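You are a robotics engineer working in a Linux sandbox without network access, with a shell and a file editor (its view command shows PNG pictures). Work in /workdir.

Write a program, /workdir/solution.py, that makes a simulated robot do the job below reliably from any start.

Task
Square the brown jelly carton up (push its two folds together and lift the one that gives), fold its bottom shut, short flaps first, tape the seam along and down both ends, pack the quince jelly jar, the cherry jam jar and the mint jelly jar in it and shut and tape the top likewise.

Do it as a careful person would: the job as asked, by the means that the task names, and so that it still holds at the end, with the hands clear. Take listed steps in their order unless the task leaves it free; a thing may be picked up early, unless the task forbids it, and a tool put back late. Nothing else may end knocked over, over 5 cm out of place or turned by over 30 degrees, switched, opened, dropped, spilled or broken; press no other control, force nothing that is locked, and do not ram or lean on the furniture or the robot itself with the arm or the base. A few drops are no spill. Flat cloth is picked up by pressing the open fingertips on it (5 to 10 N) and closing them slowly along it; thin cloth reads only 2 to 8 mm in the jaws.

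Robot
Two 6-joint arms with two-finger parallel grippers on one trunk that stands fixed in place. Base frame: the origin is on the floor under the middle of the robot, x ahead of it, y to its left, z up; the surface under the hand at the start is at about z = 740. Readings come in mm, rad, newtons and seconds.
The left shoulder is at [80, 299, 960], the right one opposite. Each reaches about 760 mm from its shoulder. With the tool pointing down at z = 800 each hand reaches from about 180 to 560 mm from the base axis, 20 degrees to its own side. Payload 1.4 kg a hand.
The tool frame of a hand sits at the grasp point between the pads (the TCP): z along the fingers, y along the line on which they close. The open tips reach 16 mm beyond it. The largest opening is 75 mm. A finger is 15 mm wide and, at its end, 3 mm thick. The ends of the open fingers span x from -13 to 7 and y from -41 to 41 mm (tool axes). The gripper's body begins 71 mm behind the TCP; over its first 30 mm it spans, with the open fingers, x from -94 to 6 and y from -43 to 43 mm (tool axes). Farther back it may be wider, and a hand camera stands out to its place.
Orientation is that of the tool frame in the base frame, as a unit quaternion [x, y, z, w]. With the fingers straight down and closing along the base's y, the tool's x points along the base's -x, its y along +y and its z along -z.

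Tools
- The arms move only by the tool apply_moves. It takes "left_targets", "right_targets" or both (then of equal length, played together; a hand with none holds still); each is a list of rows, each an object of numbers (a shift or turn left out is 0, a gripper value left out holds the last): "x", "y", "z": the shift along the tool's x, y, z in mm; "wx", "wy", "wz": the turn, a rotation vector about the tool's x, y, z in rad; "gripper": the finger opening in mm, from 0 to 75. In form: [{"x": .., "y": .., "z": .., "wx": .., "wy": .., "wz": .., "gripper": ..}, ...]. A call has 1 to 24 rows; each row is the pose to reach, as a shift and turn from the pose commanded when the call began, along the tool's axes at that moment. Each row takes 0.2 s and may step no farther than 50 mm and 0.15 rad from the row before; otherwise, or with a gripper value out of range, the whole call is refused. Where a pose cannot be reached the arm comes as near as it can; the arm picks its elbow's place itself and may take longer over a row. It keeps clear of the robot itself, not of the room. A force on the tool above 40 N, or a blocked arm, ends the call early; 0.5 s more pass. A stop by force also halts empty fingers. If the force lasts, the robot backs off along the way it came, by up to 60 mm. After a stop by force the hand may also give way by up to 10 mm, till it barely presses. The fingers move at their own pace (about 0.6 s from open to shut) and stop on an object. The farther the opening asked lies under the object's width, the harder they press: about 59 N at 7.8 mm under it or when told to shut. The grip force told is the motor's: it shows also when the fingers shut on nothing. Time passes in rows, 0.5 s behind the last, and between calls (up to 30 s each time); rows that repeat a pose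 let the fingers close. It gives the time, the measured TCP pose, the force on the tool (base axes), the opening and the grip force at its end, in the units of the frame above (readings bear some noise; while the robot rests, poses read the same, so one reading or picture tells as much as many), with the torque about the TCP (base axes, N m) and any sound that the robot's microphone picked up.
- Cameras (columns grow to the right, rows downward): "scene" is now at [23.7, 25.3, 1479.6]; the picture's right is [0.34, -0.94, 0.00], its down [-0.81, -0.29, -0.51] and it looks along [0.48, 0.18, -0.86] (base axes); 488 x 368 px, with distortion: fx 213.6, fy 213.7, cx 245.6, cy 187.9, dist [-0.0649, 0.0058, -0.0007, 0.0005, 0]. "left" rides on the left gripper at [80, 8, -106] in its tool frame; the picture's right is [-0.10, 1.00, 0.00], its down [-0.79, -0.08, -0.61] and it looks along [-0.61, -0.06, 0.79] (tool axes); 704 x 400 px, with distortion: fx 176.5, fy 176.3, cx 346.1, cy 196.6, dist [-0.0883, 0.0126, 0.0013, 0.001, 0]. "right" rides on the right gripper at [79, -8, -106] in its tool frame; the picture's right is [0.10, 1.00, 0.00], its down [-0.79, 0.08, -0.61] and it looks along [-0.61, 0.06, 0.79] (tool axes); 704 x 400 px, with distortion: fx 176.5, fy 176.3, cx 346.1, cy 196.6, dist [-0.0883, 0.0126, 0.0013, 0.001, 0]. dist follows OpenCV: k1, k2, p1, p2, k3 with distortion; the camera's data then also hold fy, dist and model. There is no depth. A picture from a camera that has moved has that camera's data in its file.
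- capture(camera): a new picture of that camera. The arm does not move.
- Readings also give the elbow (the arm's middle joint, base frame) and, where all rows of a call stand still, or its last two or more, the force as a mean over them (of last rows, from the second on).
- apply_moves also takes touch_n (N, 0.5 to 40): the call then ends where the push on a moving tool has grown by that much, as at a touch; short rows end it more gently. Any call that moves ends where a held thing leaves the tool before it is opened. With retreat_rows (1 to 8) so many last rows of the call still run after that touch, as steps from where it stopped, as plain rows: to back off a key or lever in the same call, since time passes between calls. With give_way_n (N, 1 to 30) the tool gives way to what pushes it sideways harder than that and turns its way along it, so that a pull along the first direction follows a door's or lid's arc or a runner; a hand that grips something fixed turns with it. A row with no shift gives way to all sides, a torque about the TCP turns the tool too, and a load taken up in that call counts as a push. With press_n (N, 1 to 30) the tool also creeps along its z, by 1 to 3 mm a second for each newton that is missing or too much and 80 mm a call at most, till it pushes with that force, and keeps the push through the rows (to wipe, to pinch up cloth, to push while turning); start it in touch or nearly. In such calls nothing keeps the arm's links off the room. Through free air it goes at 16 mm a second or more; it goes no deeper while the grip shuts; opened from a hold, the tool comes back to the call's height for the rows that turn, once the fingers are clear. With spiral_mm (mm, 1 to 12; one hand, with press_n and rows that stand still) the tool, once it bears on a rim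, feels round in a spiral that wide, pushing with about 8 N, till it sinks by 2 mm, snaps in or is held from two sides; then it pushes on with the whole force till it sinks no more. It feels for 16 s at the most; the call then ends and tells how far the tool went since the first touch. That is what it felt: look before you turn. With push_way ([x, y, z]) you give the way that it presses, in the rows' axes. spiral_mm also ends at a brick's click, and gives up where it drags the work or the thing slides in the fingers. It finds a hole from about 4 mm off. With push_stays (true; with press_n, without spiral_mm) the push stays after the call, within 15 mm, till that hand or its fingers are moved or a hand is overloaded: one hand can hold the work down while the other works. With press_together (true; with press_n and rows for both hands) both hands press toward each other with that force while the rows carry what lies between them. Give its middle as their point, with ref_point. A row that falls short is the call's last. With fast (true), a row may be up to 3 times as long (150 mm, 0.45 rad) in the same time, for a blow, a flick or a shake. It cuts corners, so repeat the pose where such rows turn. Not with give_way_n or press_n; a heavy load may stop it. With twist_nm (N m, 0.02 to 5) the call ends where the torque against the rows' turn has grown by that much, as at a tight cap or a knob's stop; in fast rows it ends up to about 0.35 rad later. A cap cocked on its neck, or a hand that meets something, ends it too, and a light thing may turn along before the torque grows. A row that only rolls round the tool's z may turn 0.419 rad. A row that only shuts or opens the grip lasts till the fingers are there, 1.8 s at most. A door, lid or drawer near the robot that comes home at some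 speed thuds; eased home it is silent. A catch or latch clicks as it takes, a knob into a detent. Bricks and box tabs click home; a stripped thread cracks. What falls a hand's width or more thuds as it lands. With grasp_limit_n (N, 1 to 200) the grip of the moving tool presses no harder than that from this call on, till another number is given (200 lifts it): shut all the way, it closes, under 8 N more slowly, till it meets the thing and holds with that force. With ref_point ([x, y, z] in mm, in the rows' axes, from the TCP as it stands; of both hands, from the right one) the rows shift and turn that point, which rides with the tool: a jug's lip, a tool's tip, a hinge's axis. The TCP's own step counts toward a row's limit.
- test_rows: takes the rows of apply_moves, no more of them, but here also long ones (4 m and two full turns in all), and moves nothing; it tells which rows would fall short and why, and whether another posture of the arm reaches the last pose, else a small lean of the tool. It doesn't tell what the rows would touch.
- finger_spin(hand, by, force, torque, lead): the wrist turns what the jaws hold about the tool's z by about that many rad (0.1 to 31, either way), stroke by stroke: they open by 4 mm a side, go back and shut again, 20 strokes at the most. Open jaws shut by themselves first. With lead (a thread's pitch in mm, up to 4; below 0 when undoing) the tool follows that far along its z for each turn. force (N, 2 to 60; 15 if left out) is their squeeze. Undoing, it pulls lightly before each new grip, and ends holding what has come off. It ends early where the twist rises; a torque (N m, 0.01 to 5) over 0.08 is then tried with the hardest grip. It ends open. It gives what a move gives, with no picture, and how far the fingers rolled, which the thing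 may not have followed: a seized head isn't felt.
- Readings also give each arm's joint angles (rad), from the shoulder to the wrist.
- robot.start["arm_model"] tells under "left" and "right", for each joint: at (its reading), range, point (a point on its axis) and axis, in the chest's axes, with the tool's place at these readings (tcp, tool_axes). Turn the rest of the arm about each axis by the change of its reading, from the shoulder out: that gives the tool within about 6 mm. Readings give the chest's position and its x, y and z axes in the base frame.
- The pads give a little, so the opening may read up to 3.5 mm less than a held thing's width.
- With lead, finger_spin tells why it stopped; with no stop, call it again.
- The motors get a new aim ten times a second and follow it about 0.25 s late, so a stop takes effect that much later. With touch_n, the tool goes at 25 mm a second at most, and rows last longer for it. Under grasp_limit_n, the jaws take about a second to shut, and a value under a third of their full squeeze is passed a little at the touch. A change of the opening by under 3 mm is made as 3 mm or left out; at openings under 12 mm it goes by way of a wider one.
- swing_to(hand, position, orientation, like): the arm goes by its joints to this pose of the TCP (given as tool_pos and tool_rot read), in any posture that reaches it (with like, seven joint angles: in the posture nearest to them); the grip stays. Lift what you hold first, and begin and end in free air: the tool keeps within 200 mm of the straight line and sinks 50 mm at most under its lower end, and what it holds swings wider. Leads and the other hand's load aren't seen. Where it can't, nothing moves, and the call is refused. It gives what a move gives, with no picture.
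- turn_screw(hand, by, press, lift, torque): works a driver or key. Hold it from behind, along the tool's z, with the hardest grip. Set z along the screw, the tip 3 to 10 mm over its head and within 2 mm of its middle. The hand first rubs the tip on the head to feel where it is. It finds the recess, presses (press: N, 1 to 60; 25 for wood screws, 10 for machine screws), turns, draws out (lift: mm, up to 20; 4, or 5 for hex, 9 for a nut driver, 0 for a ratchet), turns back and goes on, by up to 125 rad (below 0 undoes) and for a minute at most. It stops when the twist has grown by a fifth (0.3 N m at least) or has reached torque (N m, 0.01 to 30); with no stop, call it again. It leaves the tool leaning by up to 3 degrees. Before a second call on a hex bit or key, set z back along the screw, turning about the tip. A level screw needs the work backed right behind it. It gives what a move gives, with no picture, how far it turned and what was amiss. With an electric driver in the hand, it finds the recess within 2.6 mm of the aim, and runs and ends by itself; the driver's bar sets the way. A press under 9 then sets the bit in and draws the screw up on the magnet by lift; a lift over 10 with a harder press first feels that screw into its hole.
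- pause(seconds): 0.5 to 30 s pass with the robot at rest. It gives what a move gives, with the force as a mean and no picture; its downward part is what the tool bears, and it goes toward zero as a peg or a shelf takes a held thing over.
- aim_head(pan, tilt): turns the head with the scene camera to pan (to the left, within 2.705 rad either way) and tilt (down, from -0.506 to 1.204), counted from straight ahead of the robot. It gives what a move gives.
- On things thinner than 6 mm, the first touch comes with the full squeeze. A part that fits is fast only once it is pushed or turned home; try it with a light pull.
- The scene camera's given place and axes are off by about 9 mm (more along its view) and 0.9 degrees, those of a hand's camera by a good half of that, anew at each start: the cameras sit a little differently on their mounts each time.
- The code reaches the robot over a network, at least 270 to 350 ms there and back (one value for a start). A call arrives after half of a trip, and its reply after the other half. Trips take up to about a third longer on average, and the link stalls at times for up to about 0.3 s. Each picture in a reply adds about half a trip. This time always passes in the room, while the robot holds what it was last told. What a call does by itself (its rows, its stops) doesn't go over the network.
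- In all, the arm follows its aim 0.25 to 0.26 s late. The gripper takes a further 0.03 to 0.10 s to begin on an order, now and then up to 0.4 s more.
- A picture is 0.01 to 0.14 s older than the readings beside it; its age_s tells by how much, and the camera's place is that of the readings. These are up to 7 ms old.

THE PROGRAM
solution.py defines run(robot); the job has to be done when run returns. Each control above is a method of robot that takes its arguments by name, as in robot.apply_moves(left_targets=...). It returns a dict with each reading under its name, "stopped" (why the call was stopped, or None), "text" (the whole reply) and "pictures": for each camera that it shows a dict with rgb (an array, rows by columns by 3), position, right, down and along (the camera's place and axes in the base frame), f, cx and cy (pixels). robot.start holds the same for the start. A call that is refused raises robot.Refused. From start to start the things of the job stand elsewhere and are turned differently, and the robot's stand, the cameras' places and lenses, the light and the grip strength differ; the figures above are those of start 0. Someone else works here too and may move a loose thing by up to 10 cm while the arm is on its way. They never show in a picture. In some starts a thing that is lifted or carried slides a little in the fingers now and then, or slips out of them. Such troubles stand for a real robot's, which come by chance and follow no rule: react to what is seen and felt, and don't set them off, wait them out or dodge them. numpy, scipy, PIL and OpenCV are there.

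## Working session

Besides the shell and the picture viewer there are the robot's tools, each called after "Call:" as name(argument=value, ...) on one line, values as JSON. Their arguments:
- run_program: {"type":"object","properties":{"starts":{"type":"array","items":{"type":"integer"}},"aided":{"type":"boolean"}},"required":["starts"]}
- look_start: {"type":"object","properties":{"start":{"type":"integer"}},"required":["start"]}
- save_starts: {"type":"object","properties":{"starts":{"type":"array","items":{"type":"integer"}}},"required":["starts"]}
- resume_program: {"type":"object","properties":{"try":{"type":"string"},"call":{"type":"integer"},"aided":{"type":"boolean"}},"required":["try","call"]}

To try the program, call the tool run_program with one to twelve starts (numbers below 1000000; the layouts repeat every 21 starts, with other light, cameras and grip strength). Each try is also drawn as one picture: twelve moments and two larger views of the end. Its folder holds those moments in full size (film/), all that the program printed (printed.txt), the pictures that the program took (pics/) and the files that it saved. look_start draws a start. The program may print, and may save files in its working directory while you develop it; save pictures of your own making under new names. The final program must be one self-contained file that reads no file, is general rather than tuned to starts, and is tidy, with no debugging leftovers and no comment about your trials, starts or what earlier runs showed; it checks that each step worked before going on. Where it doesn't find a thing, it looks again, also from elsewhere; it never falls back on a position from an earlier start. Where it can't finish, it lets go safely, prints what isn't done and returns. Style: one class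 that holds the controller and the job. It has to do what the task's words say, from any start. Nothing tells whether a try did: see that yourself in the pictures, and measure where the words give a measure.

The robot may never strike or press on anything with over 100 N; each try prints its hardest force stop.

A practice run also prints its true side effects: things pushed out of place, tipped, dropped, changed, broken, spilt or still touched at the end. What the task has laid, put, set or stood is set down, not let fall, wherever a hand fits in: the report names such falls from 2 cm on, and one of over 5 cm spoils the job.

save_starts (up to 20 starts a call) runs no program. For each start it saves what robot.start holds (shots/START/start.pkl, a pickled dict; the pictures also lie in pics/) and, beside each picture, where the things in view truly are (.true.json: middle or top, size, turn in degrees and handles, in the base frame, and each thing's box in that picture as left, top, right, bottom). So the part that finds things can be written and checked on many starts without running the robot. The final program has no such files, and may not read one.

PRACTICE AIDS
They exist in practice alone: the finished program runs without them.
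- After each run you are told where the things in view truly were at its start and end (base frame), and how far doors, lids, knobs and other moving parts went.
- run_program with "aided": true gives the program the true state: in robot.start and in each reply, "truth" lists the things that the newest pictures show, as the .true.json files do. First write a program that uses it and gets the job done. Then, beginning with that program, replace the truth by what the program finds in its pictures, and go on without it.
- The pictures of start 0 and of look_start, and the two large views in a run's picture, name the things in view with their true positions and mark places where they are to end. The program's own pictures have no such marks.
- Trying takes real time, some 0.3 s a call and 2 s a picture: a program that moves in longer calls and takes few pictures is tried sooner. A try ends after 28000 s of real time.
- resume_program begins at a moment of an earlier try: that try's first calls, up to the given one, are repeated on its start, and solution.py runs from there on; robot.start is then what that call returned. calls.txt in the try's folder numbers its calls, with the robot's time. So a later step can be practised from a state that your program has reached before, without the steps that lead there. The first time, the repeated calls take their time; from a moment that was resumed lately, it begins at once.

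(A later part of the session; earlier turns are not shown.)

Call:
run_program(starts=[1,3,4,5,7,8,9,14], aided=true)

```text
start 1: the program ran to its end; ended at 338 s after 191 calls; force stops 0; side effects: none; picture: runs/068_start1/film.png
truly, at the start (base frame, mm): brown jelly carton middle [520.0, -138.0, 742.0], turned -90.0 degrees; quince jelly jar middle [481.0, 163.0, 776.0], turned 170.0 degrees; brown jelly carton inside top [476.0, -138.0, 818.0], turned -90.0 degrees; cherry jam jar middle [571.0, 134.0, 776.0], turned -19.0 degrees; mint jelly jar middle [349.0, -183.0, 776.0], turned -81.0 degrees; brown jelly carton front bottom flap middle [431.0, -138.0, 742.0], turned to 0.0 degrees (shut 90.0, open 0.0); brown jelly carton back bottom flap middle [432.0, -288.0, 751.0], turned to 0.0 degrees (shut 90.0, open 0.0); brown jelly carton left bottom flap middle [435.0, -103.0, 748.0], turned to 0.0 degrees (shut 90.0, open 0.0); brown jelly carton back wall middle [521.0, -287.0, 751.0], turned to 178.0 degrees (shut 90.0, open 0.0); brown jelly carton left wall middle [520.0, -102.0, 748.0], turned to 2.0 degrees (shut 90.0, open 0.0); brown jelly carton left top flap middle [605.0, -102.0, 748.0], turned to 0.0 degrees (shut 90.0, open 0.0); brown jelly carton back top flap middle [610.0, -287.0, 751.0], turned to 0.0 degrees (shut 90.0, open 0.0)
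truly, at the end (base frame, mm): quince jelly jar middle [237.0, 341.0, 776.0], turned -60.0 degrees; brown jelly carton inside top [375.0, 50.0, 818.0], turned -90.0 degrees; cherry jam jar middle [233.0, -259.0, 776.0], turned -74.0 degrees; mint jelly jar middle [314.0, -523.0, 776.0], turned -150.0 degrees; blue tape gun middle [493.0, -563.0, 769.0], turned 30.0 degrees; brown jelly carton back bottom flap middle [332.0, -100.0, 751.0], turned to 0.0 degrees (shut 90.0, open 0.0); brown jelly carton left bottom flap middle [334.0, 85.0, 748.0], turned to 0.0 degrees (shut 90.0, open 0.0); brown jelly carton back wall middle [420.0, -99.0, 751.0], turned to 178.0 degrees (shut 90.0, open 0.0)
truly, parts that move: brown jelly carton front bottom flap turns from 90 (shut) to 0 (open) degrees: 0 at the start, 0 to 0.1 on the way, 0.1 at the end; brown jelly carton back bottom flap turns from 90 (shut) to 0 (open) degrees: 0 at the start, 0 to 0 on the way, 0 at the end; brown jelly carton left bottom flap turns from 90 (shut) to 0 (open) degrees: 0 at the start, 0 to 0 on the way, 0 at the end; brown jelly carton back wall turns from 90 (shut) to 0 (open) degrees: 178 at the start, 178 to 178 on the way, 178 at the end; brown jelly carton left wall turns from 90 (shut) to 0 (open) degrees: 2 at the start, 2 to 2 on the way, 2 at the end; brown jelly carton left top flap turns from 90 (shut) to 0 (open) degrees: 0 at the start, 0 to 0 on the way, 0 at the end; brown jelly carton back top flap turns from 90 (shut) to 0 (open) degrees: 0 at the start, 0 to 0 on the way, 0 at the end; brown jelly carton front top flap turns from 90 (shut) to 0 (open) degrees: 0 at the start, 0 to 0.1 on the way, 0.1 at the end
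Gave up, as the tape gun is not where it was. Not done: lay the tape gun ready; calibrate there; square the carton up; turn it bottom up; fold the bottom's short flaps; set it for taping; shut and tape the bottom; turn the carton upright; pack the quince jar; pack the cherry jar; pack the mint jar; fold the top's short flaps; set it for taping; shut and tape the top; put the tape gun back; take the hands clear

start 3: the program ran to its end; ended at 278 s after 153 calls; force stops 0; side effects: none; picture: runs/068_start3/film.png
truly, at the start (base frame, mm): quince jelly jar middle [329.0, -117.0, 776.0], turned -61.0 degrees; brown jelly carton inside top [461.0, -137.0, 818.0], turned -83.0 degrees; cherry jam jar middle [556.0, 61.0, 776.0], turned -54.0 degrees; mint jelly jar middle [435.0, -468.0, 776.0], turned -85.0 degrees; brown jelly carton back bottom flap middle [436.0, -292.0, 751.0], turned to 0.0 degrees (shut 90.0, open 0.0); brown jelly carton front bottom flap middle [417.0, -143.0, 742.0], turned to 0.0 degrees (shut 90.0, open 0.0); brown jelly carton left bottom flap middle [416.0, -108.0, 748.0], turned to 0.0 degrees (shut 90.0, open 0.0); brown jelly carton back wall middle [524.0, -280.0, 751.0], turned to 178.0 degrees (shut 90.0, open 0.0); brown jelly carton left wall middle [501.0, -97.0, 748.0], turned to 2.0 degrees (shut 90.0, open 0.0); brown jelly carton back top flap middle [612.0, -269.0, 751.0], turned to 0.0 degrees (shut 90.0, open 0.0); brown jelly carton left top flap middle [585.0, -86.0, 748.0], turned to 0.0 degrees (shut 90.0, open 0.0)
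truly, at the end (base frame, mm): quince jelly jar middle [346.0, -514.0, 776.0], turned -132.0 degrees; brown jelly carton inside top [388.0, 53.0, 818.0], turned -92.0 degrees; cherry jam jar middle [263.0, -571.0, 776.0], turned -163.0 degrees; mint jelly jar middle [435.0, -468.0, 776.0], turned -85.0 degrees; blue tape gun middle [539.0, -606.0, 769.0], turned 10.0 degrees; brown jelly carton back bottom flap middle [339.0, -95.0, 751.0], turned to 0.0 degrees (shut 90.0, open 0.0); brown jelly carton left bottom flap middle [349.0, 90.0, 748.0], turned to 0.0 degrees (shut 90.0, open 0.0); brown jelly carton back wall middle [428.0, -98.0, 751.0], turned to 178.0 degrees (shut 90.0, open 0.0)
truly, parts that move: brown jelly carton back bottom flap turns from 90 (shut) to 0 (open) degrees: 0 at the start, 0 to 0 on the way, 0 at the end; brown jelly carton front bottom flap turns from 90 (shut) to 0 (open) degrees: 0 at the start, 0 to 0.1 on the way, 0.1 at the end; brown jelly carton left bottom flap turns from 90 (shut) to 0 (open) degrees: 0 at the start, 0 to 0 on the way, 0 at the end; brown jelly carton back wall turns from 90 (shut) to 0 (open) degrees: 178 at the start, 178 to 178 on the way, 178 at the end; brown jelly carton left wall turns from 90 (shut) to 0 (open) degrees: 2 at the start, 2 to 2 on the way, 2 at the end; brown jelly carton back top flap turns from 90 (shut) to 0 (open) degrees: 0 at the start, 0 to 0 on the way, 0 at the end; brown jelly carton left top flap turns from 90 (shut) to 0 (open) degrees: 0 at the start, 0 to 0 on the way, 0 at the end; brown jelly carton front top flap turns from 90 (shut) to 0 (open) degrees: 0 at the start, 0 to 0.1 on the way, 0.1 at the end
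Gave up, as no hand reaches there. Not done: lay the tape gun ready; calibrate there; square the carton up; turn it bottom up; fold the bottom's short flaps; set it for taping; shut and tape the bottom; turn the carton upright; pack the quince jar; pack the cherry jar; pack the mint jar; fold the top's short flaps; set it for taping; shut and tape the top; put the tape gun back; take the hands clear

start 4: the program ran to its end; ended at 1254 s after 617 calls; force stops 2, the hardest at 40 N; side effects: none; picture: runs/068_start4/film.png
truly, at the start (base frame, mm): quince jelly jar middle [346.0, 211.0, 776.0], turned 163.0 degrees; brown jelly carton inside top [494.0, 168.0, 818.0], turned -124.0 degrees; cherry jam jar middle [486.0, 344.0, 776.0], turned 60.0 degrees; mint jelly jar middle [514.0, -170.0, 776.0], turned -66.0 degrees; brown jelly carton back bottom flap middle [373.0, 69.0, 751.0], turned to 0.0 degrees (shut 90.0, open 0.0); brown jelly carton back wall middle [446.0, 19.0, 751.0], turned to 178.0 degrees (shut 90.0, open 0.0); brown jelly carton front bottom flap middle [457.0, 193.0, 742.0], turned to 0.0 degrees (shut 90.0, open 0.0); brown jelly carton left bottom flap middle [480.0, 219.0, 748.0], turned to 0.0 degrees (shut 90.0, open 0.0); brown jelly carton back top flap middle [520.0, -31.0, 751.0], turned to 0.0 degrees (shut 90.0, open 0.0); brown jelly carton left wall middle [550.0, 172.0, 748.0], turned to 2.0 degrees (shut 90.0, open 0.0); brown jelly carton left top flap middle [621.0, 124.0, 748.0], turned to 0.0 degrees (shut 90.0, open 0.0)
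truly, at the end (base frame, mm): brown jelly carton middle [375.0, 69.0, 792.0], turned 125.0 degrees; quince jelly jar middle [418.0, 191.0, 783.0], turned -174.0 degrees; cherry jam jar middle [401.0, 121.0, 782.0], turned -61.0 degrees; mint jelly jar middle [455.0, 121.0, 779.0], turned -58.0 degrees; brown jelly carton right wall middle [372.0, 208.0, 792.0], turned to 87.4 degrees (shut 90.0, open 0.0); brown jelly carton right top flap middle [395.0, 177.0, 840.0], turned to 88.8 degrees (shut 90.0, open 0.0); brown jelly carton back top flap middle [472.0, 145.0, 866.0], turned to 53.0 degrees (shut 90.0, open 0.0); brown jelly carton right bottom flap middle [395.0, 177.0, 745.0], turned to 89.7 degrees (shut 90.0, open 0.0); brown jelly carton front top flap middle [400.0, 87.0, 866.0], turned to 53.2 degrees (shut 90.0, open 0.0); brown jelly carton back wall middle [497.0, 163.0, 792.0], turned to 92.6 degrees (shut 90.0, open 0.0); blue tape gun middle [608.0, -431.0, 769.0], turned 46.0 degrees; brown jelly carton back bottom flap middle [466.0, 141.0, 742.0], turned to 90.0 degrees (shut 90.0, open 0.0); brown jelly carton front bottom flap middle [406.0, 91.0, 742.0], turned to 90.0 degrees (shut 90.0, open 0.0)
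truly, parts that move: brown jelly carton back bottom flap turns from 90 (shut) to 0 (open) degrees: 0 at the start, 0 to 90.4 on the way, 90 at the end; brown jelly carton back wall turns from 90 (shut) to 0 (open) degrees: 178 at the start, 45 to 178 on the way, 92.6 at the end; brown jelly carton front bottom flap turns from 90 (shut) to 0 (open) degrees: 0 at the start, -0.8 to 90.4 on the way, 90 at the end; brown jelly carton left bottom flap turns from 90 (shut) to 0 (open) degrees: 0 at the start, 0 to 156.1 on the way, 89.9 at the end; brown jelly carton back top flap turns from 90 (shut) to 0 (open) degrees: 0 at the start, -0.5 to 90.4 on the way, 53 at the end; brown jelly carton left wall turns from 90 (shut) to 0 (open) degrees: 2 at the start, 2 to 135 on the way, 87.4 at the end; brown jelly carton left top flap turns from 90 (shut) to 0 (open) degrees: 0 at the start, 0 to 159.1 on the way, 94.8 at the end; brown jelly carton right bottom flap turns from 90 (shut) to 0 (open) degrees: -0 at the start, -0 to 155.1 on the way, 89.7 at the end
Gave up, as stopped in row 6 (right hand): the arm was blocked (hand on something outside); the commanded pose is now the measured one. Not done: shut and tape the top; put the tape gun back; take the hands clear

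start 5: the program ran to its end; ended at 878 s after 422 calls; force stops 0; side effects: none; picture: runs/068_start5/film.png
truly, at the start (base frame, mm): quince jelly jar middle [434.0, 376.0, 776.0], turned 106.0 degrees; brown jelly carton inside top [440.0, 136.0, 818.0], turned -110.0 degrees; cherry jam jar middle [568.0, 309.0, 776.0], turned 116.0 degrees; mint jelly jar middle [321.0, -145.0, 776.0], turned 28.0 degrees; brown jelly carton back bottom flap middle [346.0, 11.0, 751.0], turned to 0.0 degrees (shut 90.0, open 0.0); brown jelly carton back wall middle [429.0, -20.0, 751.0], turned to 178.0 degrees (shut 90.0, open 0.0); brown jelly carton left bottom flap middle [414.0, 183.0, 748.0], turned to 0.0 degrees (shut 90.0, open 0.0); brown jelly carton front bottom flap middle [398.0, 152.0, 742.0], turned to 0.0 degrees (shut 90.0, open 0.0); brown jelly carton back top flap middle [512.0, -51.0, 751.0], turned to 0.0 degrees (shut 90.0, open 0.0); brown jelly carton left wall middle [494.0, 154.0, 748.0], turned to 2.0 degrees (shut 90.0, open 0.0); brown jelly carton left top flap middle [573.0, 124.0, 748.0], turned to 0.0 degrees (shut 90.0, open 0.0)
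truly, at the end (base frame, mm): brown jelly carton middle [351.0, -72.0, 792.0], turned 178.0 degrees; quince jelly jar middle [283.0, 30.0, 783.0], turned 154.0 degrees; brown jelly carton inside top [353.0, 4.0, 748.0], turned 178.0 degrees; cherry jam jar middle [190.0, 566.0, 776.0], turned 20.0 degrees; mint jelly jar middle [264.0, -527.0, 776.0], turned -52.0 degrees; blue tape gun middle [478.0, -531.0, 769.0], turned 31.0 degrees; brown jelly carton back top flap middle [349.0, 82.0, 881.0], turned to -1.3 degrees (shut 90.0, open 0.0); brown jelly carton front top flap middle [351.0, -72.0, 881.0], turned to -0.1 degrees (shut 90.0, open 0.0); brown jelly carton back wall middle [349.0, 81.0, 792.0], turned to 92.5 degrees (shut 90.0, open 0.0); brown jelly carton right top flap middle [239.0, 8.0, 877.0], turned to 1.1 degrees (shut 90.0, open 0.0)
truly, parts that move: brown jelly carton back bottom flap turns from 90 (shut) to 0 (open) degrees: 0 at the start, -0.4 to 90.4 on the way, 90.2 at the end; brown jelly carton back wall turns from 90 (shut) to 0 (open) degrees: 178 at the start, 45 to 178 on the way, 92.5 at the end; brown jelly carton left bottom flap turns from 90 (shut) to 0 (open) degrees: 0 at the start, 0 to 154.2 on the way, 89.9 at the end; brown jelly carton front bottom flap turns from 90 (shut) to 0 (open) degrees: 0 at the start, -0.8 to 90.4 on the way, 90.2 at the end; brown jelly carton back top flap turns from 90 (shut) to 0 (open) degrees: 0 at the start, -1.3 to 0.4 on the way, -1.3 at the end; brown jelly carton left wall turns from 90 (shut) to 0 (open) degrees: 2 at the start, 2 to 135 on the way, 87.5 at the end; brown jelly carton left top flap turns from 90 (shut) to 0 (open) degrees: 0 at the start, 0 to 0 on the way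, 0 at the end; brown jelly carton front top flap turns from 90 (shut) to 0 (open) degrees: 0 at the start, -0.1 to 0.4 on the way, -0.1 at the end
Gave up, as there is nowhere to put a jar. Not done: pack the cherry jar; pack the mint jar; fold the top's short flaps; set it for taping; shut and tape the top; put the tape gun back; take the hands clear

start 7: the program ran to its end; ended at 555 s after 288 calls; force stops 1, the hardest at 40 N; side effects: none; picture: runs/068_start7/film.png
truly, at the start (base frame, mm): quince jelly jar middle [488.0, 300.0, 776.0], turned 70.0 degrees; brown jelly carton inside top [430.0, 1.0, 818.0], turned -58.0 degrees; cherry jam jar middle [666.0, 246.0, 776.0], turned 106.0 degrees; mint jelly jar middle [383.0, -269.0, 776.0], turned 15.0 degrees; brown jelly carton left bottom flap middle [378.0, 10.0, 748.0], turned to 0.0 degrees (shut 90.0, open 0.0); brown jelly carton front bottom flap middle [393.0, -22.0, 742.0], turned to 0.0 degrees (shut 90.0, open 0.0); brown jelly carton left wall middle [450.0, 55.0, 748.0], turned to 2.0 degrees (shut 90.0, open 0.0); brown jelly carton back bottom flap middle [472.0, -149.0, 751.0], turned to 0.0 degrees (shut 90.0, open 0.0); brown jelly carton left top flap middle [522.0, 99.0, 748.0], turned to 0.0 degrees (shut 90.0, open 0.0); brown jelly carton front top flap middle [544.0, 71.0, 742.0], turned to 0.0 degrees (shut 90.0, open 0.0); brown jelly carton back wall middle [547.0, -103.0, 751.0], turned to 178.0 degrees (shut 90.0, open 0.0); brown jelly carton back top flap middle [623.0, -56.0, 751.0], turned to 0.0 degrees (shut 90.0, open 0.0)
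truly, at the end (base frame, mm): quince jelly jar middle [330.0, 548.0, 776.0], turned 51.0 degrees; brown jelly carton inside top [366.0, 22.0, 818.0], turned -88.0 degrees; cherry jam jar middle [666.0, 246.0, 776.0], turned 106.0 degrees; mint jelly jar middle [240.0, -517.0, 776.0], turned -21.0 degrees; blue tape gun middle [455.0, -517.0, 769.0], turned 30.0 degrees; brown jelly carton back bottom flap middle [327.0, -129.0, 751.0], turned to 0.0 degrees (shut 90.0, open 0.0); brown jelly carton back wall middle [416.0, -126.0, 751.0], turned to 178.0 degrees (shut 90.0, open 0.0)
truly, parts that move: brown jelly carton left bottom flap turns from 90 (shut) to 0 (open) degrees: 0 at the start, 0 to 0 on the way, 0 at the end; brown jelly carton front bottom flap turns from 90 (shut) to 0 (open) degrees: 0 at the start, 0 to 0.1 on the way, 0.1 at the end; brown jelly carton left wall turns from 90 (shut) to 0 (open) degrees: 2 at the start, 2 to 2 on the way, 2 at the end; brown jelly carton back bottom flap turns from 90 (shut) to 0 (open) degrees: 0 at the start, 0 to 0 on the way, 0 at the end; brown jelly carton left top flap turns from 90 (shut) to 0 (open) degrees: 0 at the start, 0 to 0 on the way, 0 at the end; brown jelly carton front top flap turns from 90 (shut) to 0 (open) degrees: 0 at the start, 0 to 0.1 on the way, 0 at the end; brown jelly carton back wall turns from 90 (shut) to 0 (open) degrees: 178 at the start, 178 to 178 on the way, 178 at the end; brown jelly carton back top flap turns from 90 (shut) to 0 (open) degrees: 0 at the start, 0 to 0 on the way, 0 at the end
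Gave up, as the carton stays flat. Not done: square the carton up; turn it bottom up; fold the bottom's short flaps; set it for taping; shut and tape the bottom; turn the carton upright; pack the quince jar; pack the cherry jar; pack the mint jar; fold the top's short flaps; set it for taping; shut and tape the top; put the tape gun back; take the hands clear

start 8: the program ran to its end; ended at 345 s after 204 calls; force stops 0; side effects: none; picture: runs/068_start8/film.png
truly, at the start (base frame, mm): quince jelly jar middle [499.0, 202.0, 776.0], turned 34.0 degrees; brown jelly carton inside top [414.0, -8.0, 818.0], turned -112.0 degrees; cherry jam jar middle [639.0, 112.0, 776.0], turned 85.0 degrees; mint jelly jar middle [588.0, -303.0, 776.0], turned -22.0 degrees; brown jelly carton back bottom flap middle [318.0, -131.0, 751.0], turned to 0.0 degrees (shut 90.0, open 0.0); brown jelly carton left bottom flap middle [390.0, 40.0, 748.0], turned to 0.0 degrees (shut 90.0, open 0.0); brown jelly carton front bottom flap middle [373.0, 8.0, 742.0], turned to 0.0 degrees (shut 90.0, open 0.0); brown jelly carton back wall middle [401.0, -164.0, 751.0], turned to 178.0 degrees (shut 90.0, open 0.0); brown jelly carton left wall middle [469.0, 9.0, 748.0], turned to 2.0 degrees (shut 90.0, open 0.0); brown jelly carton back top flap middle [483.0, -196.0, 751.0], turned to 0.0 degrees (shut 90.0, open 0.0); brown jelly carton left top flap middle [548.0, -23.0, 748.0], turned to 0.0 degrees (shut 90.0, open 0.0)
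truly, at the end (base frame, mm): brown jelly carton middle [419.0, 60.0, 742.0], turned -89.0 degrees; quince jelly jar middle [255.0, 345.0, 776.0], turned 33.0 degrees; brown jelly carton inside top [375.0, 59.0, 818.0], turned -89.0 degrees; cherry jam jar middle [388.0, 501.0, 776.0], turned 135.0 degrees; mint jelly jar middle [588.0, -303.0, 776.0], turned -22.0 degrees; blue tape gun middle [459.0, -522.0, 769.0], turned 45.0 degrees; brown jelly carton back bottom flap middle [334.0, -92.0, 751.0], turned to 0.0 degrees (shut 90.0, open 0.0); brown jelly carton left bottom flap middle [334.0, 93.0, 748.0], turned to 0.0 degrees (shut 90.0, open 0.0); brown jelly carton left wall middle [419.0, 95.0, 748.0], turned to 2.0 degrees (shut 90.0, open 0.0); brown jelly carton back wall middle [423.0, -89.0, 751.0], turned to 178.0 degrees (shut 90.0, open 0.0)
truly, parts that move: brown jelly carton back bottom flap turns from 90 (shut) to 0 (open) degrees: 0 at the start, 0 to 0 on the way, 0 at the end; brown jelly carton left bottom flap turns from 90 (shut) to 0 (open) degrees: 0 at the start, 0 to 0 on the way, 0 at the end; brown jelly carton front bottom flap turns from 90 (shut) to 0 (open) degrees: 0 at the start, 0 to 0.1 on the way, 0.1 at the end; brown jelly carton back wall turns from 90 (shut) to 0 (open) degrees: 178 at the start, 178 to 178 on the way, 178 at the end; brown jelly carton left wall turns from 90 (shut) to 0 (open) degrees: 2 at the start, 2 to 2 on the way, 2 at the end; brown jelly carton back top flap turns from 90 (shut) to 0 (open) degrees: 0 at the start, 0 to 0 on the way, 0 at the end; brown jelly carton left top flap turns from 90 (shut) to 0 (open) degrees: 0 at the start, 0 to 0 on the way, 0 at the end; brown jelly carton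 front top flap turns from 90 (shut) to 0 (open) degrees: 0 at the start, 0 to 0.1 on the way, 0.1 at the end
Gave up, as the tape gun is not where it was. Not done: lay the tape gun ready; calibrate there; square the carton up; turn it bottom up; fold the bottom's short flaps; set it for taping; shut and tape the bottom; turn the carton upright; pack the quince jar; pack the cherry jar; pack the mint jar; fold the top's short flaps; set it for taping; shut and tape the top; put the tape gun back; take the hands clear

start 9: the program ran to its end; ended at 244 s after 137 calls; force stops 0; side effects: none; picture: runs/068_start9/film.png
truly, at the start (base frame, mm): quince jelly jar middle [501.0, 48.0, 776.0], turned 147.0 degrees; brown jelly carton inside top [521.0, -200.0, 818.0], turned -127.0 degrees; cherry jam jar middle [308.0, -180.0, 776.0], turned -93.0 degrees; mint jelly jar middle [299.0, -549.0, 776.0], turned -31.0 degrees; brown jelly carton back bottom flap middle [395.0, -293.0, 751.0], turned to 0.0 degrees (shut 90.0, open 0.0); brown jelly carton back wall middle [465.0, -347.0, 751.0], turned to 178.0 degrees (shut 90.0, open 0.0); brown jelly carton front bottom flap middle [486.0, -173.0, 742.0], turned to 0.0 degrees (shut 90.0, open 0.0); brown jelly carton left bottom flap middle [510.0, -148.0, 748.0], turned to 0.0 degrees (shut 90.0, open 0.0); brown jelly carton back top flap middle [536.0, -400.0, 751.0], turned to 0.0 degrees (shut 90.0, open 0.0); brown jelly carton left wall middle [578.0, -199.0, 748.0], turned to 2.0 degrees (shut 90.0, open 0.0)
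truly, at the end (base frame, mm): brown jelly carton middle [421.0, 49.0, 742.0], turned -89.0 degrees; quince jelly jar middle [250.0, 285.0, 776.0], turned -178.0 degrees; brown jelly carton inside top [376.0, 48.0, 818.0], turned -89.0 degrees; cherry jam jar middle [249.0, -429.0, 776.0], turned -155.0 degrees; mint jelly jar middle [299.0, -549.0, 776.0], turned -31.0 degrees; brown jelly carton back bottom flap middle [335.0, -103.0, 751.0], turned to 0.0 degrees (shut 90.0, open 0.0); brown jelly carton left bottom flap middle [335.0, 82.0, 748.0], turned to 0.0 degrees (shut 90.0, open 0.0); brown jelly carton left wall middle [420.0, 84.0, 748.0], turned to 2.0 degrees (shut 90.0, open 0.0); brown jelly carton back wall middle [424.0, -101.0, 751.0], turned to 178.0 degrees (shut 90.0, open 0.0); blue tape gun middle [539.0, -706.0, 769.0], turned 10.0 degrees
truly, parts that move: brown jelly carton back bottom flap turns from 90 (shut) to 0 (open) degrees: 0 at the start, 0 to 0 on the way, 0 at the end; brown jelly carton back wall turns from 90 (shut) to 0 (open) degrees: 178 at the start, 178 to 178 on the way, 178 at the end; brown jelly carton front bottom flap turns from 90 (shut) to 0 (open) degrees: 0 at the start, 0 to 0.1 on the way, 0.1 at the end; brown jelly carton left bottom flap turns from 90 (shut) to 0 (open) degrees: 0 at the start, 0 to 0 on the way, 0 at the end; brown jelly carton back top flap turns from 90 (shut) to 0 (open) degrees: 0 at the start, 0 to 0 on the way, 0 at the end; brown jelly carton left wall turns from 90 (shut) to 0 (open) degrees: 2 at the start, 2 to 2 on the way, 2 at the end; brown jelly carton left top flap turns from 90 (shut) to 0 (open) degrees: 0 at the start, 0 to 0 on the way, 0 at the end; brown jelly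 carton front top flap turns from 90 (shut) to 0 (open) degrees: 0 at the start, 0 to 0 on the way, 0 at the end
Gave up, as no hand reaches there. Not done: lay the tape gun ready; calibrate there; square the carton up; turn it bottom up; fold the bottom's short flaps; set it for taping; shut and tape the bottom; turn the carton upright; pack the quince jar; pack the cherry jar; pack the mint jar; fold the top's short flaps; set it for taping; shut and tape the top; put the tape gun back; take the hands clear

start 14: the program ran to its end; ended at 1272 s after 625 calls; force stops 0; side effects: jelly carton right is still touched; jelly carton back top is still touched; picture: runs/068_start14/film.png
truly, at the start (base frame, mm): quince jelly jar middle [594.0, 201.0, 776.0], turned -83.0 degrees; brown jelly carton inside top [410.0, 52.0, 818.0], turned -179.0 degrees; cherry jam jar middle [392.0, 242.0, 776.0], turned 131.0 degrees; mint jelly jar middle [393.0, -243.0, 776.0], turned -53.0 degrees; brown jelly carton back top flap middle [261.0, -83.0, 751.0], turned to 0.0 degrees (shut 90.0, open 0.0); brown jelly carton front top flap middle [411.0, -82.0, 742.0], turned to 0.0 degrees (shut 90.0, open 0.0); brown jelly carton back wall middle [260.0, 6.0, 751.0], turned to 178.0 degrees (shut 90.0, open 0.0); brown jelly carton left top flap middle [446.0, -77.0, 748.0], turned to 0.0 degrees (shut 90.0, open 0.0); brown jelly carton back bottom flap middle [259.0, 94.0, 751.0], turned to 0.0 degrees (shut 90.0, open 0.0); brown jelly carton left wall middle [445.0, 8.0, 748.0], turned to 2.0 degrees (shut 90.0, open 0.0); brown jelly carton front bottom flap middle [409.0, 96.0, 742.0], turned to 0.0 degrees (shut 90.0, open 0.0); brown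 jelly carton left bottom flap middle [444.0, 93.0, 748.0], turned to 0.0 degrees (shut 90.0, open 0.0); blue tape gun middle [539.0, -406.0, 769.0], turned 10.0 degrees
truly, at the end (base frame, mm): brown jelly carton middle [282.0, 292.0, 831.0], turned -179.0 degrees; brown jelly carton inside top [269.0, 376.0, 805.0], turned -179.0 degrees; mint jelly jar middle [344.0, 378.0, 801.0], turned -109.0 degrees; brown jelly carton back top flap middle [323.0, 432.0, 942.0], turned to -11.2 degrees (shut 90.0, open 0.0); brown jelly carton right top flap middle [238.0, 358.0, 922.0], turned to 85.0 degrees (shut 90.0, open 0.0); brown jelly carton back wall middle [287.0, 442.0, 862.0], turned to 92.6 degrees (shut 90.0, open 0.0); brown jelly carton front top flap middle [314.0, 306.0, 903.0], turned to 51.0 degrees (shut 90.0, open 0.0); brown jelly carton left top flap middle [369.0, 358.0, 855.0], turned to 93.8 degrees (shut 90.0, open 0.0); brown jelly carton right wall middle [182.0, 366.0, 893.0], turned to 87.4 degrees (shut 90.0, open 0.0); brown jelly carton left wall middle [386.0, 369.0, 800.0], turned to 87.4 degrees (shut 90.0, open 0.0); brown jelly carton front bottom flap middle [264.0, 339.0, 793.0], turned to 89.9 degrees (shut 90.0, open 0.0); brown jelly carton left bottom flap middle [332.0, 376.0, 774.0], turned to 89.7 degrees (shut 90.0, open 0.0); blue tape gun middle [532.0, -502.0, 769.0], turned 38.0 degrees
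truly, parts that move: brown jelly carton back top flap turns from 90 (shut) to 0 (open) degrees: 0 at the start, -11.2 to 90.4 on the way, -11.2 at the end; brown jelly carton front top flap turns from 90 (shut) to 0 (open) degrees: 0 at the start, -1.7 to 90.4 on the way, 51 at the end; brown jelly carton back wall turns from 90 (shut) to 0 (open) degrees: 178 at the start, 45 to 178 on the way, 92.6 at the end; brown jelly carton left top flap turns from 90 (shut) to 0 (open) degrees: 0 at the start, 0 to 159 on the way, 93.8 at the end; brown jelly carton back bottom flap turns from 90 (shut) to 0 (open) degrees: 0 at the start, 0 to 90.4 on the way, 90 at the end; brown jelly carton left wall turns from 90 (shut) to 0 (open) degrees: 2 at the start, 2 to 135 on the way, 87.4 at the end; brown jelly carton front bottom flap turns from 90 (shut) to 0 (open) degrees: 0 at the start, -0.3 to 90.4 on the way, 89.9 at the end; brown jelly carton left bottom flap turns from 90 (shut) to 0 (open) degrees: 0 at the start, 0 to 157.1 on the way, 89.7 at the end
Gave up, as stopped in row 3 (left hand): the arm was blocked; the commanded pose is now the measured one. Not done: shut and tape the top; put the tape gun back; take the hands clear
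```

```bash
cd /workdir; for d in runs/068*; do echo "## $d"; grep "TROUBLE\|!!\|END\|FAILED\|REFUSED\|Error\|taped\|hub_shift\|packed" $d/log.txt | cut -c1-170 | head -40; grep "^== " $d/log.txt | tail -2 | head -1; done
```

```text
## runs/068_start1
TROUBLE #73 the grip missed ['slide:1356', 'take_stock:1226', 'clear_jars:1299', 'shift_jar:1267', 'take_jar:1251', 'pick:1902', 'pick:979']
TROUBLE #153 the tape gun is not where it was ['<lambda>:1776', 'carry_gun:1689', 'take_gun:1675']
TROUBLE #162 the tape gun is not where it was ['<lambda>:1776', 'carry_gun:1689', 'take_gun:1675']
TROUBLE #171 the tape gun is not where it was ['<lambda>:1776', 'carry_gun:1689', 'take_gun:1675']
TROUBLE #180 the tape gun is not where it was ['<lambda>:1776', 'carry_gun:1689', 'take_gun:1675']
TROUBLE #189 the tape gun is not where it was ['<lambda>:1776', 'carry_gun:1689', 'take_gun:1675']
== END call 191 t=338
== 5 lay the tape gun ready call 132 t=243 cpu=12
## runs/068_start14
  hub_shift [ 0.3 -0.6  3.2]
   !! #324 apply_moves None ['heard: snap']
  taped 1.0
  taped 1.0
  taped 1.0
  packed [[(array([4.2, 7.1, 0. ]), np.float32(0.99810886))], [(array([11. ,  7.5,  0. ]), np.float32(0.76518375))]] quin[282  30 783] cher[354 541 776] mint[ 287 -527  7
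  packed [[(array([-26.4,  50.1,   0. ]), np.float32(0.9984671)), (array([ 8.5, -0.8,  0. ]), np.float32(0.998104))], [(array([3.1, 0. , 0. ]), np.float32(0.80364126)), (
  packed [[(array([ 1.5, -2.6,  0. ]), np.float32(0.99935293)), (array([-39.9, -56.6,   0. ]), np.float32(0.83424556))], [(array([-33. , -37.5,   0. ]), np.float32(0.7238
TROUBLE #498 the tape gun is not where it was ['seal:1725', 'take_gun:1675']
TROUBLE #509 the tape gun is not where it was ['seal:1704', 'carry_gun:1689', 'take_gun:1675']
   !! #529 apply_moves stopped in row 6 (right hand): the arm was blocked (hand on something outside); the commanded pose is now the measured one ['stopped in row 6 (righ
TROUBLE #529 stopped in row 6 (right hand): the arm was blocked (hand on something outside); the commanded pose is now the measured one ['seal:1724', 'fold_long_flaps:162
   !! #553 apply_moves stopped in row 6 (right hand): the arm was blocked (hand on something outside); the commanded pose is now the measured one ['stopped in row 6 (righ
TROUBLE #553 stopped in row 6 (right hand): the arm was blocked (hand on something outside); the commanded pose is now the measured one ['seal:1724', 'fold_long_flaps:162
  hub_shift [ 0.1 -0.3  3. ]
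   !! #610 apply_moves None ['heard: rip, snap, rip, rip']
   !! #613 apply_moves None ['heard: rip, snap']
   !! #614 apply_moves stopped in row 3 (left hand): the arm was blocked; the commanded pose is now the measured one ['stopped in row 3 (left hand): the arm was blocked; 
TROUBLE #614 stopped in row 3 (left hand): the arm was blocked; the commanded pose is now the measured one ['seal:1734', 'follow:866', 'move:863', 'play:1916', 'play:847'
== END call 625 t=1272
== 18 shut and tape the top call 461 t=962 cpu=37
## runs/068_start3
TROUBLE #136 no hand reaches there ['<lambda>:1776', 'carry_gun:1688', 'best:1392']
TROUBLE #140 no hand reaches there ['<lambda>:1776', 'carry_gun:1688', 'best:1392']
TROUBLE #144 no hand reaches there ['<lambda>:1776', 'carry_gun:1688', 'best:1392']
TROUBLE #148 no hand reaches there ['<lambda>:1776', 'carry_gun:1688', 'best:1392']
TROUBLE #152 no hand reaches there ['<lambda>:1776', 'carry_gun:1688', 'best:1392']
== END call 153 t=278
== 5 lay the tape gun ready call 136 t=259 cpu=17
## runs/068_start4
   !! #214 apply_moves stopped in row 8 (left hand): the force on the tool passed its limit at 40 N (the readings are from after the stop); the commanded pose is now the 
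TROUBLE #214 stopped in row 8 (left hand): the force on the tool passed its limit at 40 N (the readings are from after the stop); the commanded pose is now the measured o
   !! #227 apply_moves stopped in row 8 (left hand): the force on the tool passed its limit at 40 N (the readings are from after the stop); the commanded pose is now the 
TROUBLE #227 stopped in row 8 (left hand): the force on the tool passed its limit at 40 N (the readings are from after the stop); the commanded pose is now the measured o
  hub_shift [-0.8 -0.8  2.8]
   !! #330 apply_moves None ['heard: snap']
  taped 1.0
  taped 1.0
  taped 1.0
  packed [[(array([16.5, -0.1,  0. ]), np.float32(1.0))], [(array([19.2,  2.2,  0. ]), np.float32(0.89659977))]] quin[286  25 783] cher[233 539 776] mint[ 369 -518  776]
  packed [[(array([-18.8,  48.1,   0. ]), np.float32(1.0)), (array([24.8, -7.6,  0. ]), np.float32(0.90415025))], [(array([-16.1,  49.4,   0. ]), np.float32(0.81384015))]
  packed [[(array([6.8, 1.9, 0. ]), np.float32(0.9317961)), (array([-21.5, -56.9,   0. ]), np.float32(0.76501185)), (array([-59.9,  15.6,   0. ]), np.float32(0.4502407))]
TROUBLE #501 the tape gun is not where it was ['seal:1725', 'take_gun:1675']
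   !! #522 apply_moves stopped in row 6 (right hand): the arm was blocked (hand on something outside); the commanded pose is now the measured one ['stopped in row 6 (righ
TROUBLE #522 stopped in row 6 (right hand): the arm was blocked (hand on something outside); the commanded pose is now the measured one ['seal:1724', 'fold_long_flaps:162
TROUBLE #566 the tape gun is not where it was ['seal:1725', 'take_gun:1675']
   !! #587 apply_moves stopped in row 6 (right hand): the arm was blocked (hand on something outside); the commanded pose is now the measured one ['stopped in row 6 (righ
TROUBLE #587 stopped in row 6 (right hand): the arm was blocked (hand on something outside); the commanded pose is now the measured one ['seal:1724', 'fold_long_flaps:162
   !! #611 apply_moves stopped in row 6 (right hand): the arm was blocked (hand on something outside); the commanded pose is now the measured one ['stopped in row 6 (righ
TROUBLE #611 stopped in row 6 (right hand): the arm was blocked (hand on something outside); the commanded pose is now the measured one ['seal:1724', 'fold_long_flaps:162
== END call 617 t=1254
== 18 shut and tape the top call 464 t=972 cpu=36
## runs/068_start5
  hub_shift [-0.2  0.3 -0.4]
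   !! #306 apply_moves None ['heard: snap']
  taped 1.0
  taped 1.0
  taped 1.0
  packed [[(array([8.9, 4.1, 0. ]), np.float32(1.0))], [(array([15.2,  5.5,  0. ]), np.float32(0.77459675))]] quin[283  30 783] cher[249 540 776] mint[ 264 -527  776]
   !! #379 apply_moves stopped in row 3 (left hand): the held thing left the tool; the commanded pose is now the measured one ['stopped in row 3 (left hand): the held thi
TROUBLE #379 stopped in row 3 (left hand): the held thing left the tool; the commanded pose is now the measured one ['pack:1323', 'take_jar:1251', 'pick:1902', 'pick:982'
TROUBLE #397 the grip missed ['pack:1323', 'take_jar:1251', 'pick:1902', 'pick:979']
TROUBLE #417 there is nowhere to put a jar ['pack:1314', 'shift_jar:1273']
TROUBLE #419 there is nowhere to put a jar ['pack:1314', 'shift_jar:1273']
TROUBLE #421 there is nowhere to put a jar ['pack:1314', 'shift_jar:1273']
== END call 422 t=878
== 14 pack the cherry jar call 369 t=787 cpu=31
## runs/068_start7
TROUBLE #199 the carton stays flat ['square_up:1443', 'pop_open:1890', 'pop_open:1423']
   !! #219 apply_moves stopped in row 7 (left hand): the force on the tool passed its limit at 40 N (the readings are from after the stop); the commanded pose is now the 
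TROUBLE #219 stopped in row 7 (left hand): the force on the tool passed its limit at 40 N (the readings are from after the stop); the commanded pose is now the measured o
TROUBLE #236 the carton stays flat ['square_up:1443', 'pop_open:1890', 'pop_open:1423']
TROUBLE #260 the carton stays flat ['square_up:1443', 'pop_open:1890', 'pop_open:1423']
TROUBLE #284 the carton stays flat ['square_up:1443', 'pop_open:1890', 'pop_open:1423']
== END call 288 t=555
== 7 square the carton up call 189 t=346 cpu=17
## runs/068_start8
TROUBLE #82 the jar is not where it was ['slide:1356', 'take_stock:1226', 'clear_jars:1299', 'shift_jar:1267', 'take_jar:1250']
TROUBLE #156 the tape gun is not where it was ['<lambda>:1776', 'carry_gun:1689', 'take_gun:1675']
TROUBLE #165 the tape gun is not where it was ['<lambda>:1776', 'carry_gun:1689', 'take_gun:1675']
TROUBLE #185 no hand reaches there ['<lambda>:1776', 'carry_gun:1688', 'best:1392']
TROUBLE #193 the tape gun is not where it was ['<lambda>:1776', 'carry_gun:1689', 'take_gun:1675']
TROUBLE #202 the tape gun is not where it was ['<lambda>:1776', 'carry_gun:1689', 'take_gun:1675']
== END call 204 t=345
== 5 lay the tape gun ready call 135 t=239 cpu=13
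## runs/068_start9
TROUBLE #116 no hand reaches there ['<lambda>:1776', 'carry_gun:1688', 'best:1392']
TROUBLE #122 no hand reaches there ['<lambda>:1776', 'carry_gun:1688', 'best:1392']
TROUBLE #126 no hand reaches there ['<lambda>:1776', 'carry_gun:1688', 'best:1392']
TROUBLE #132 no hand reaches there ['<lambda>:1776', 'carry_gun:1688', 'best:1392']
TROUBLE #136 no hand reaches there ['<lambda>:1776', 'carry_gun:1688', 'best:1392']
== END call 137 t=244
== 5 lay the tape gun ready call 116 t=220 cpu=13
```

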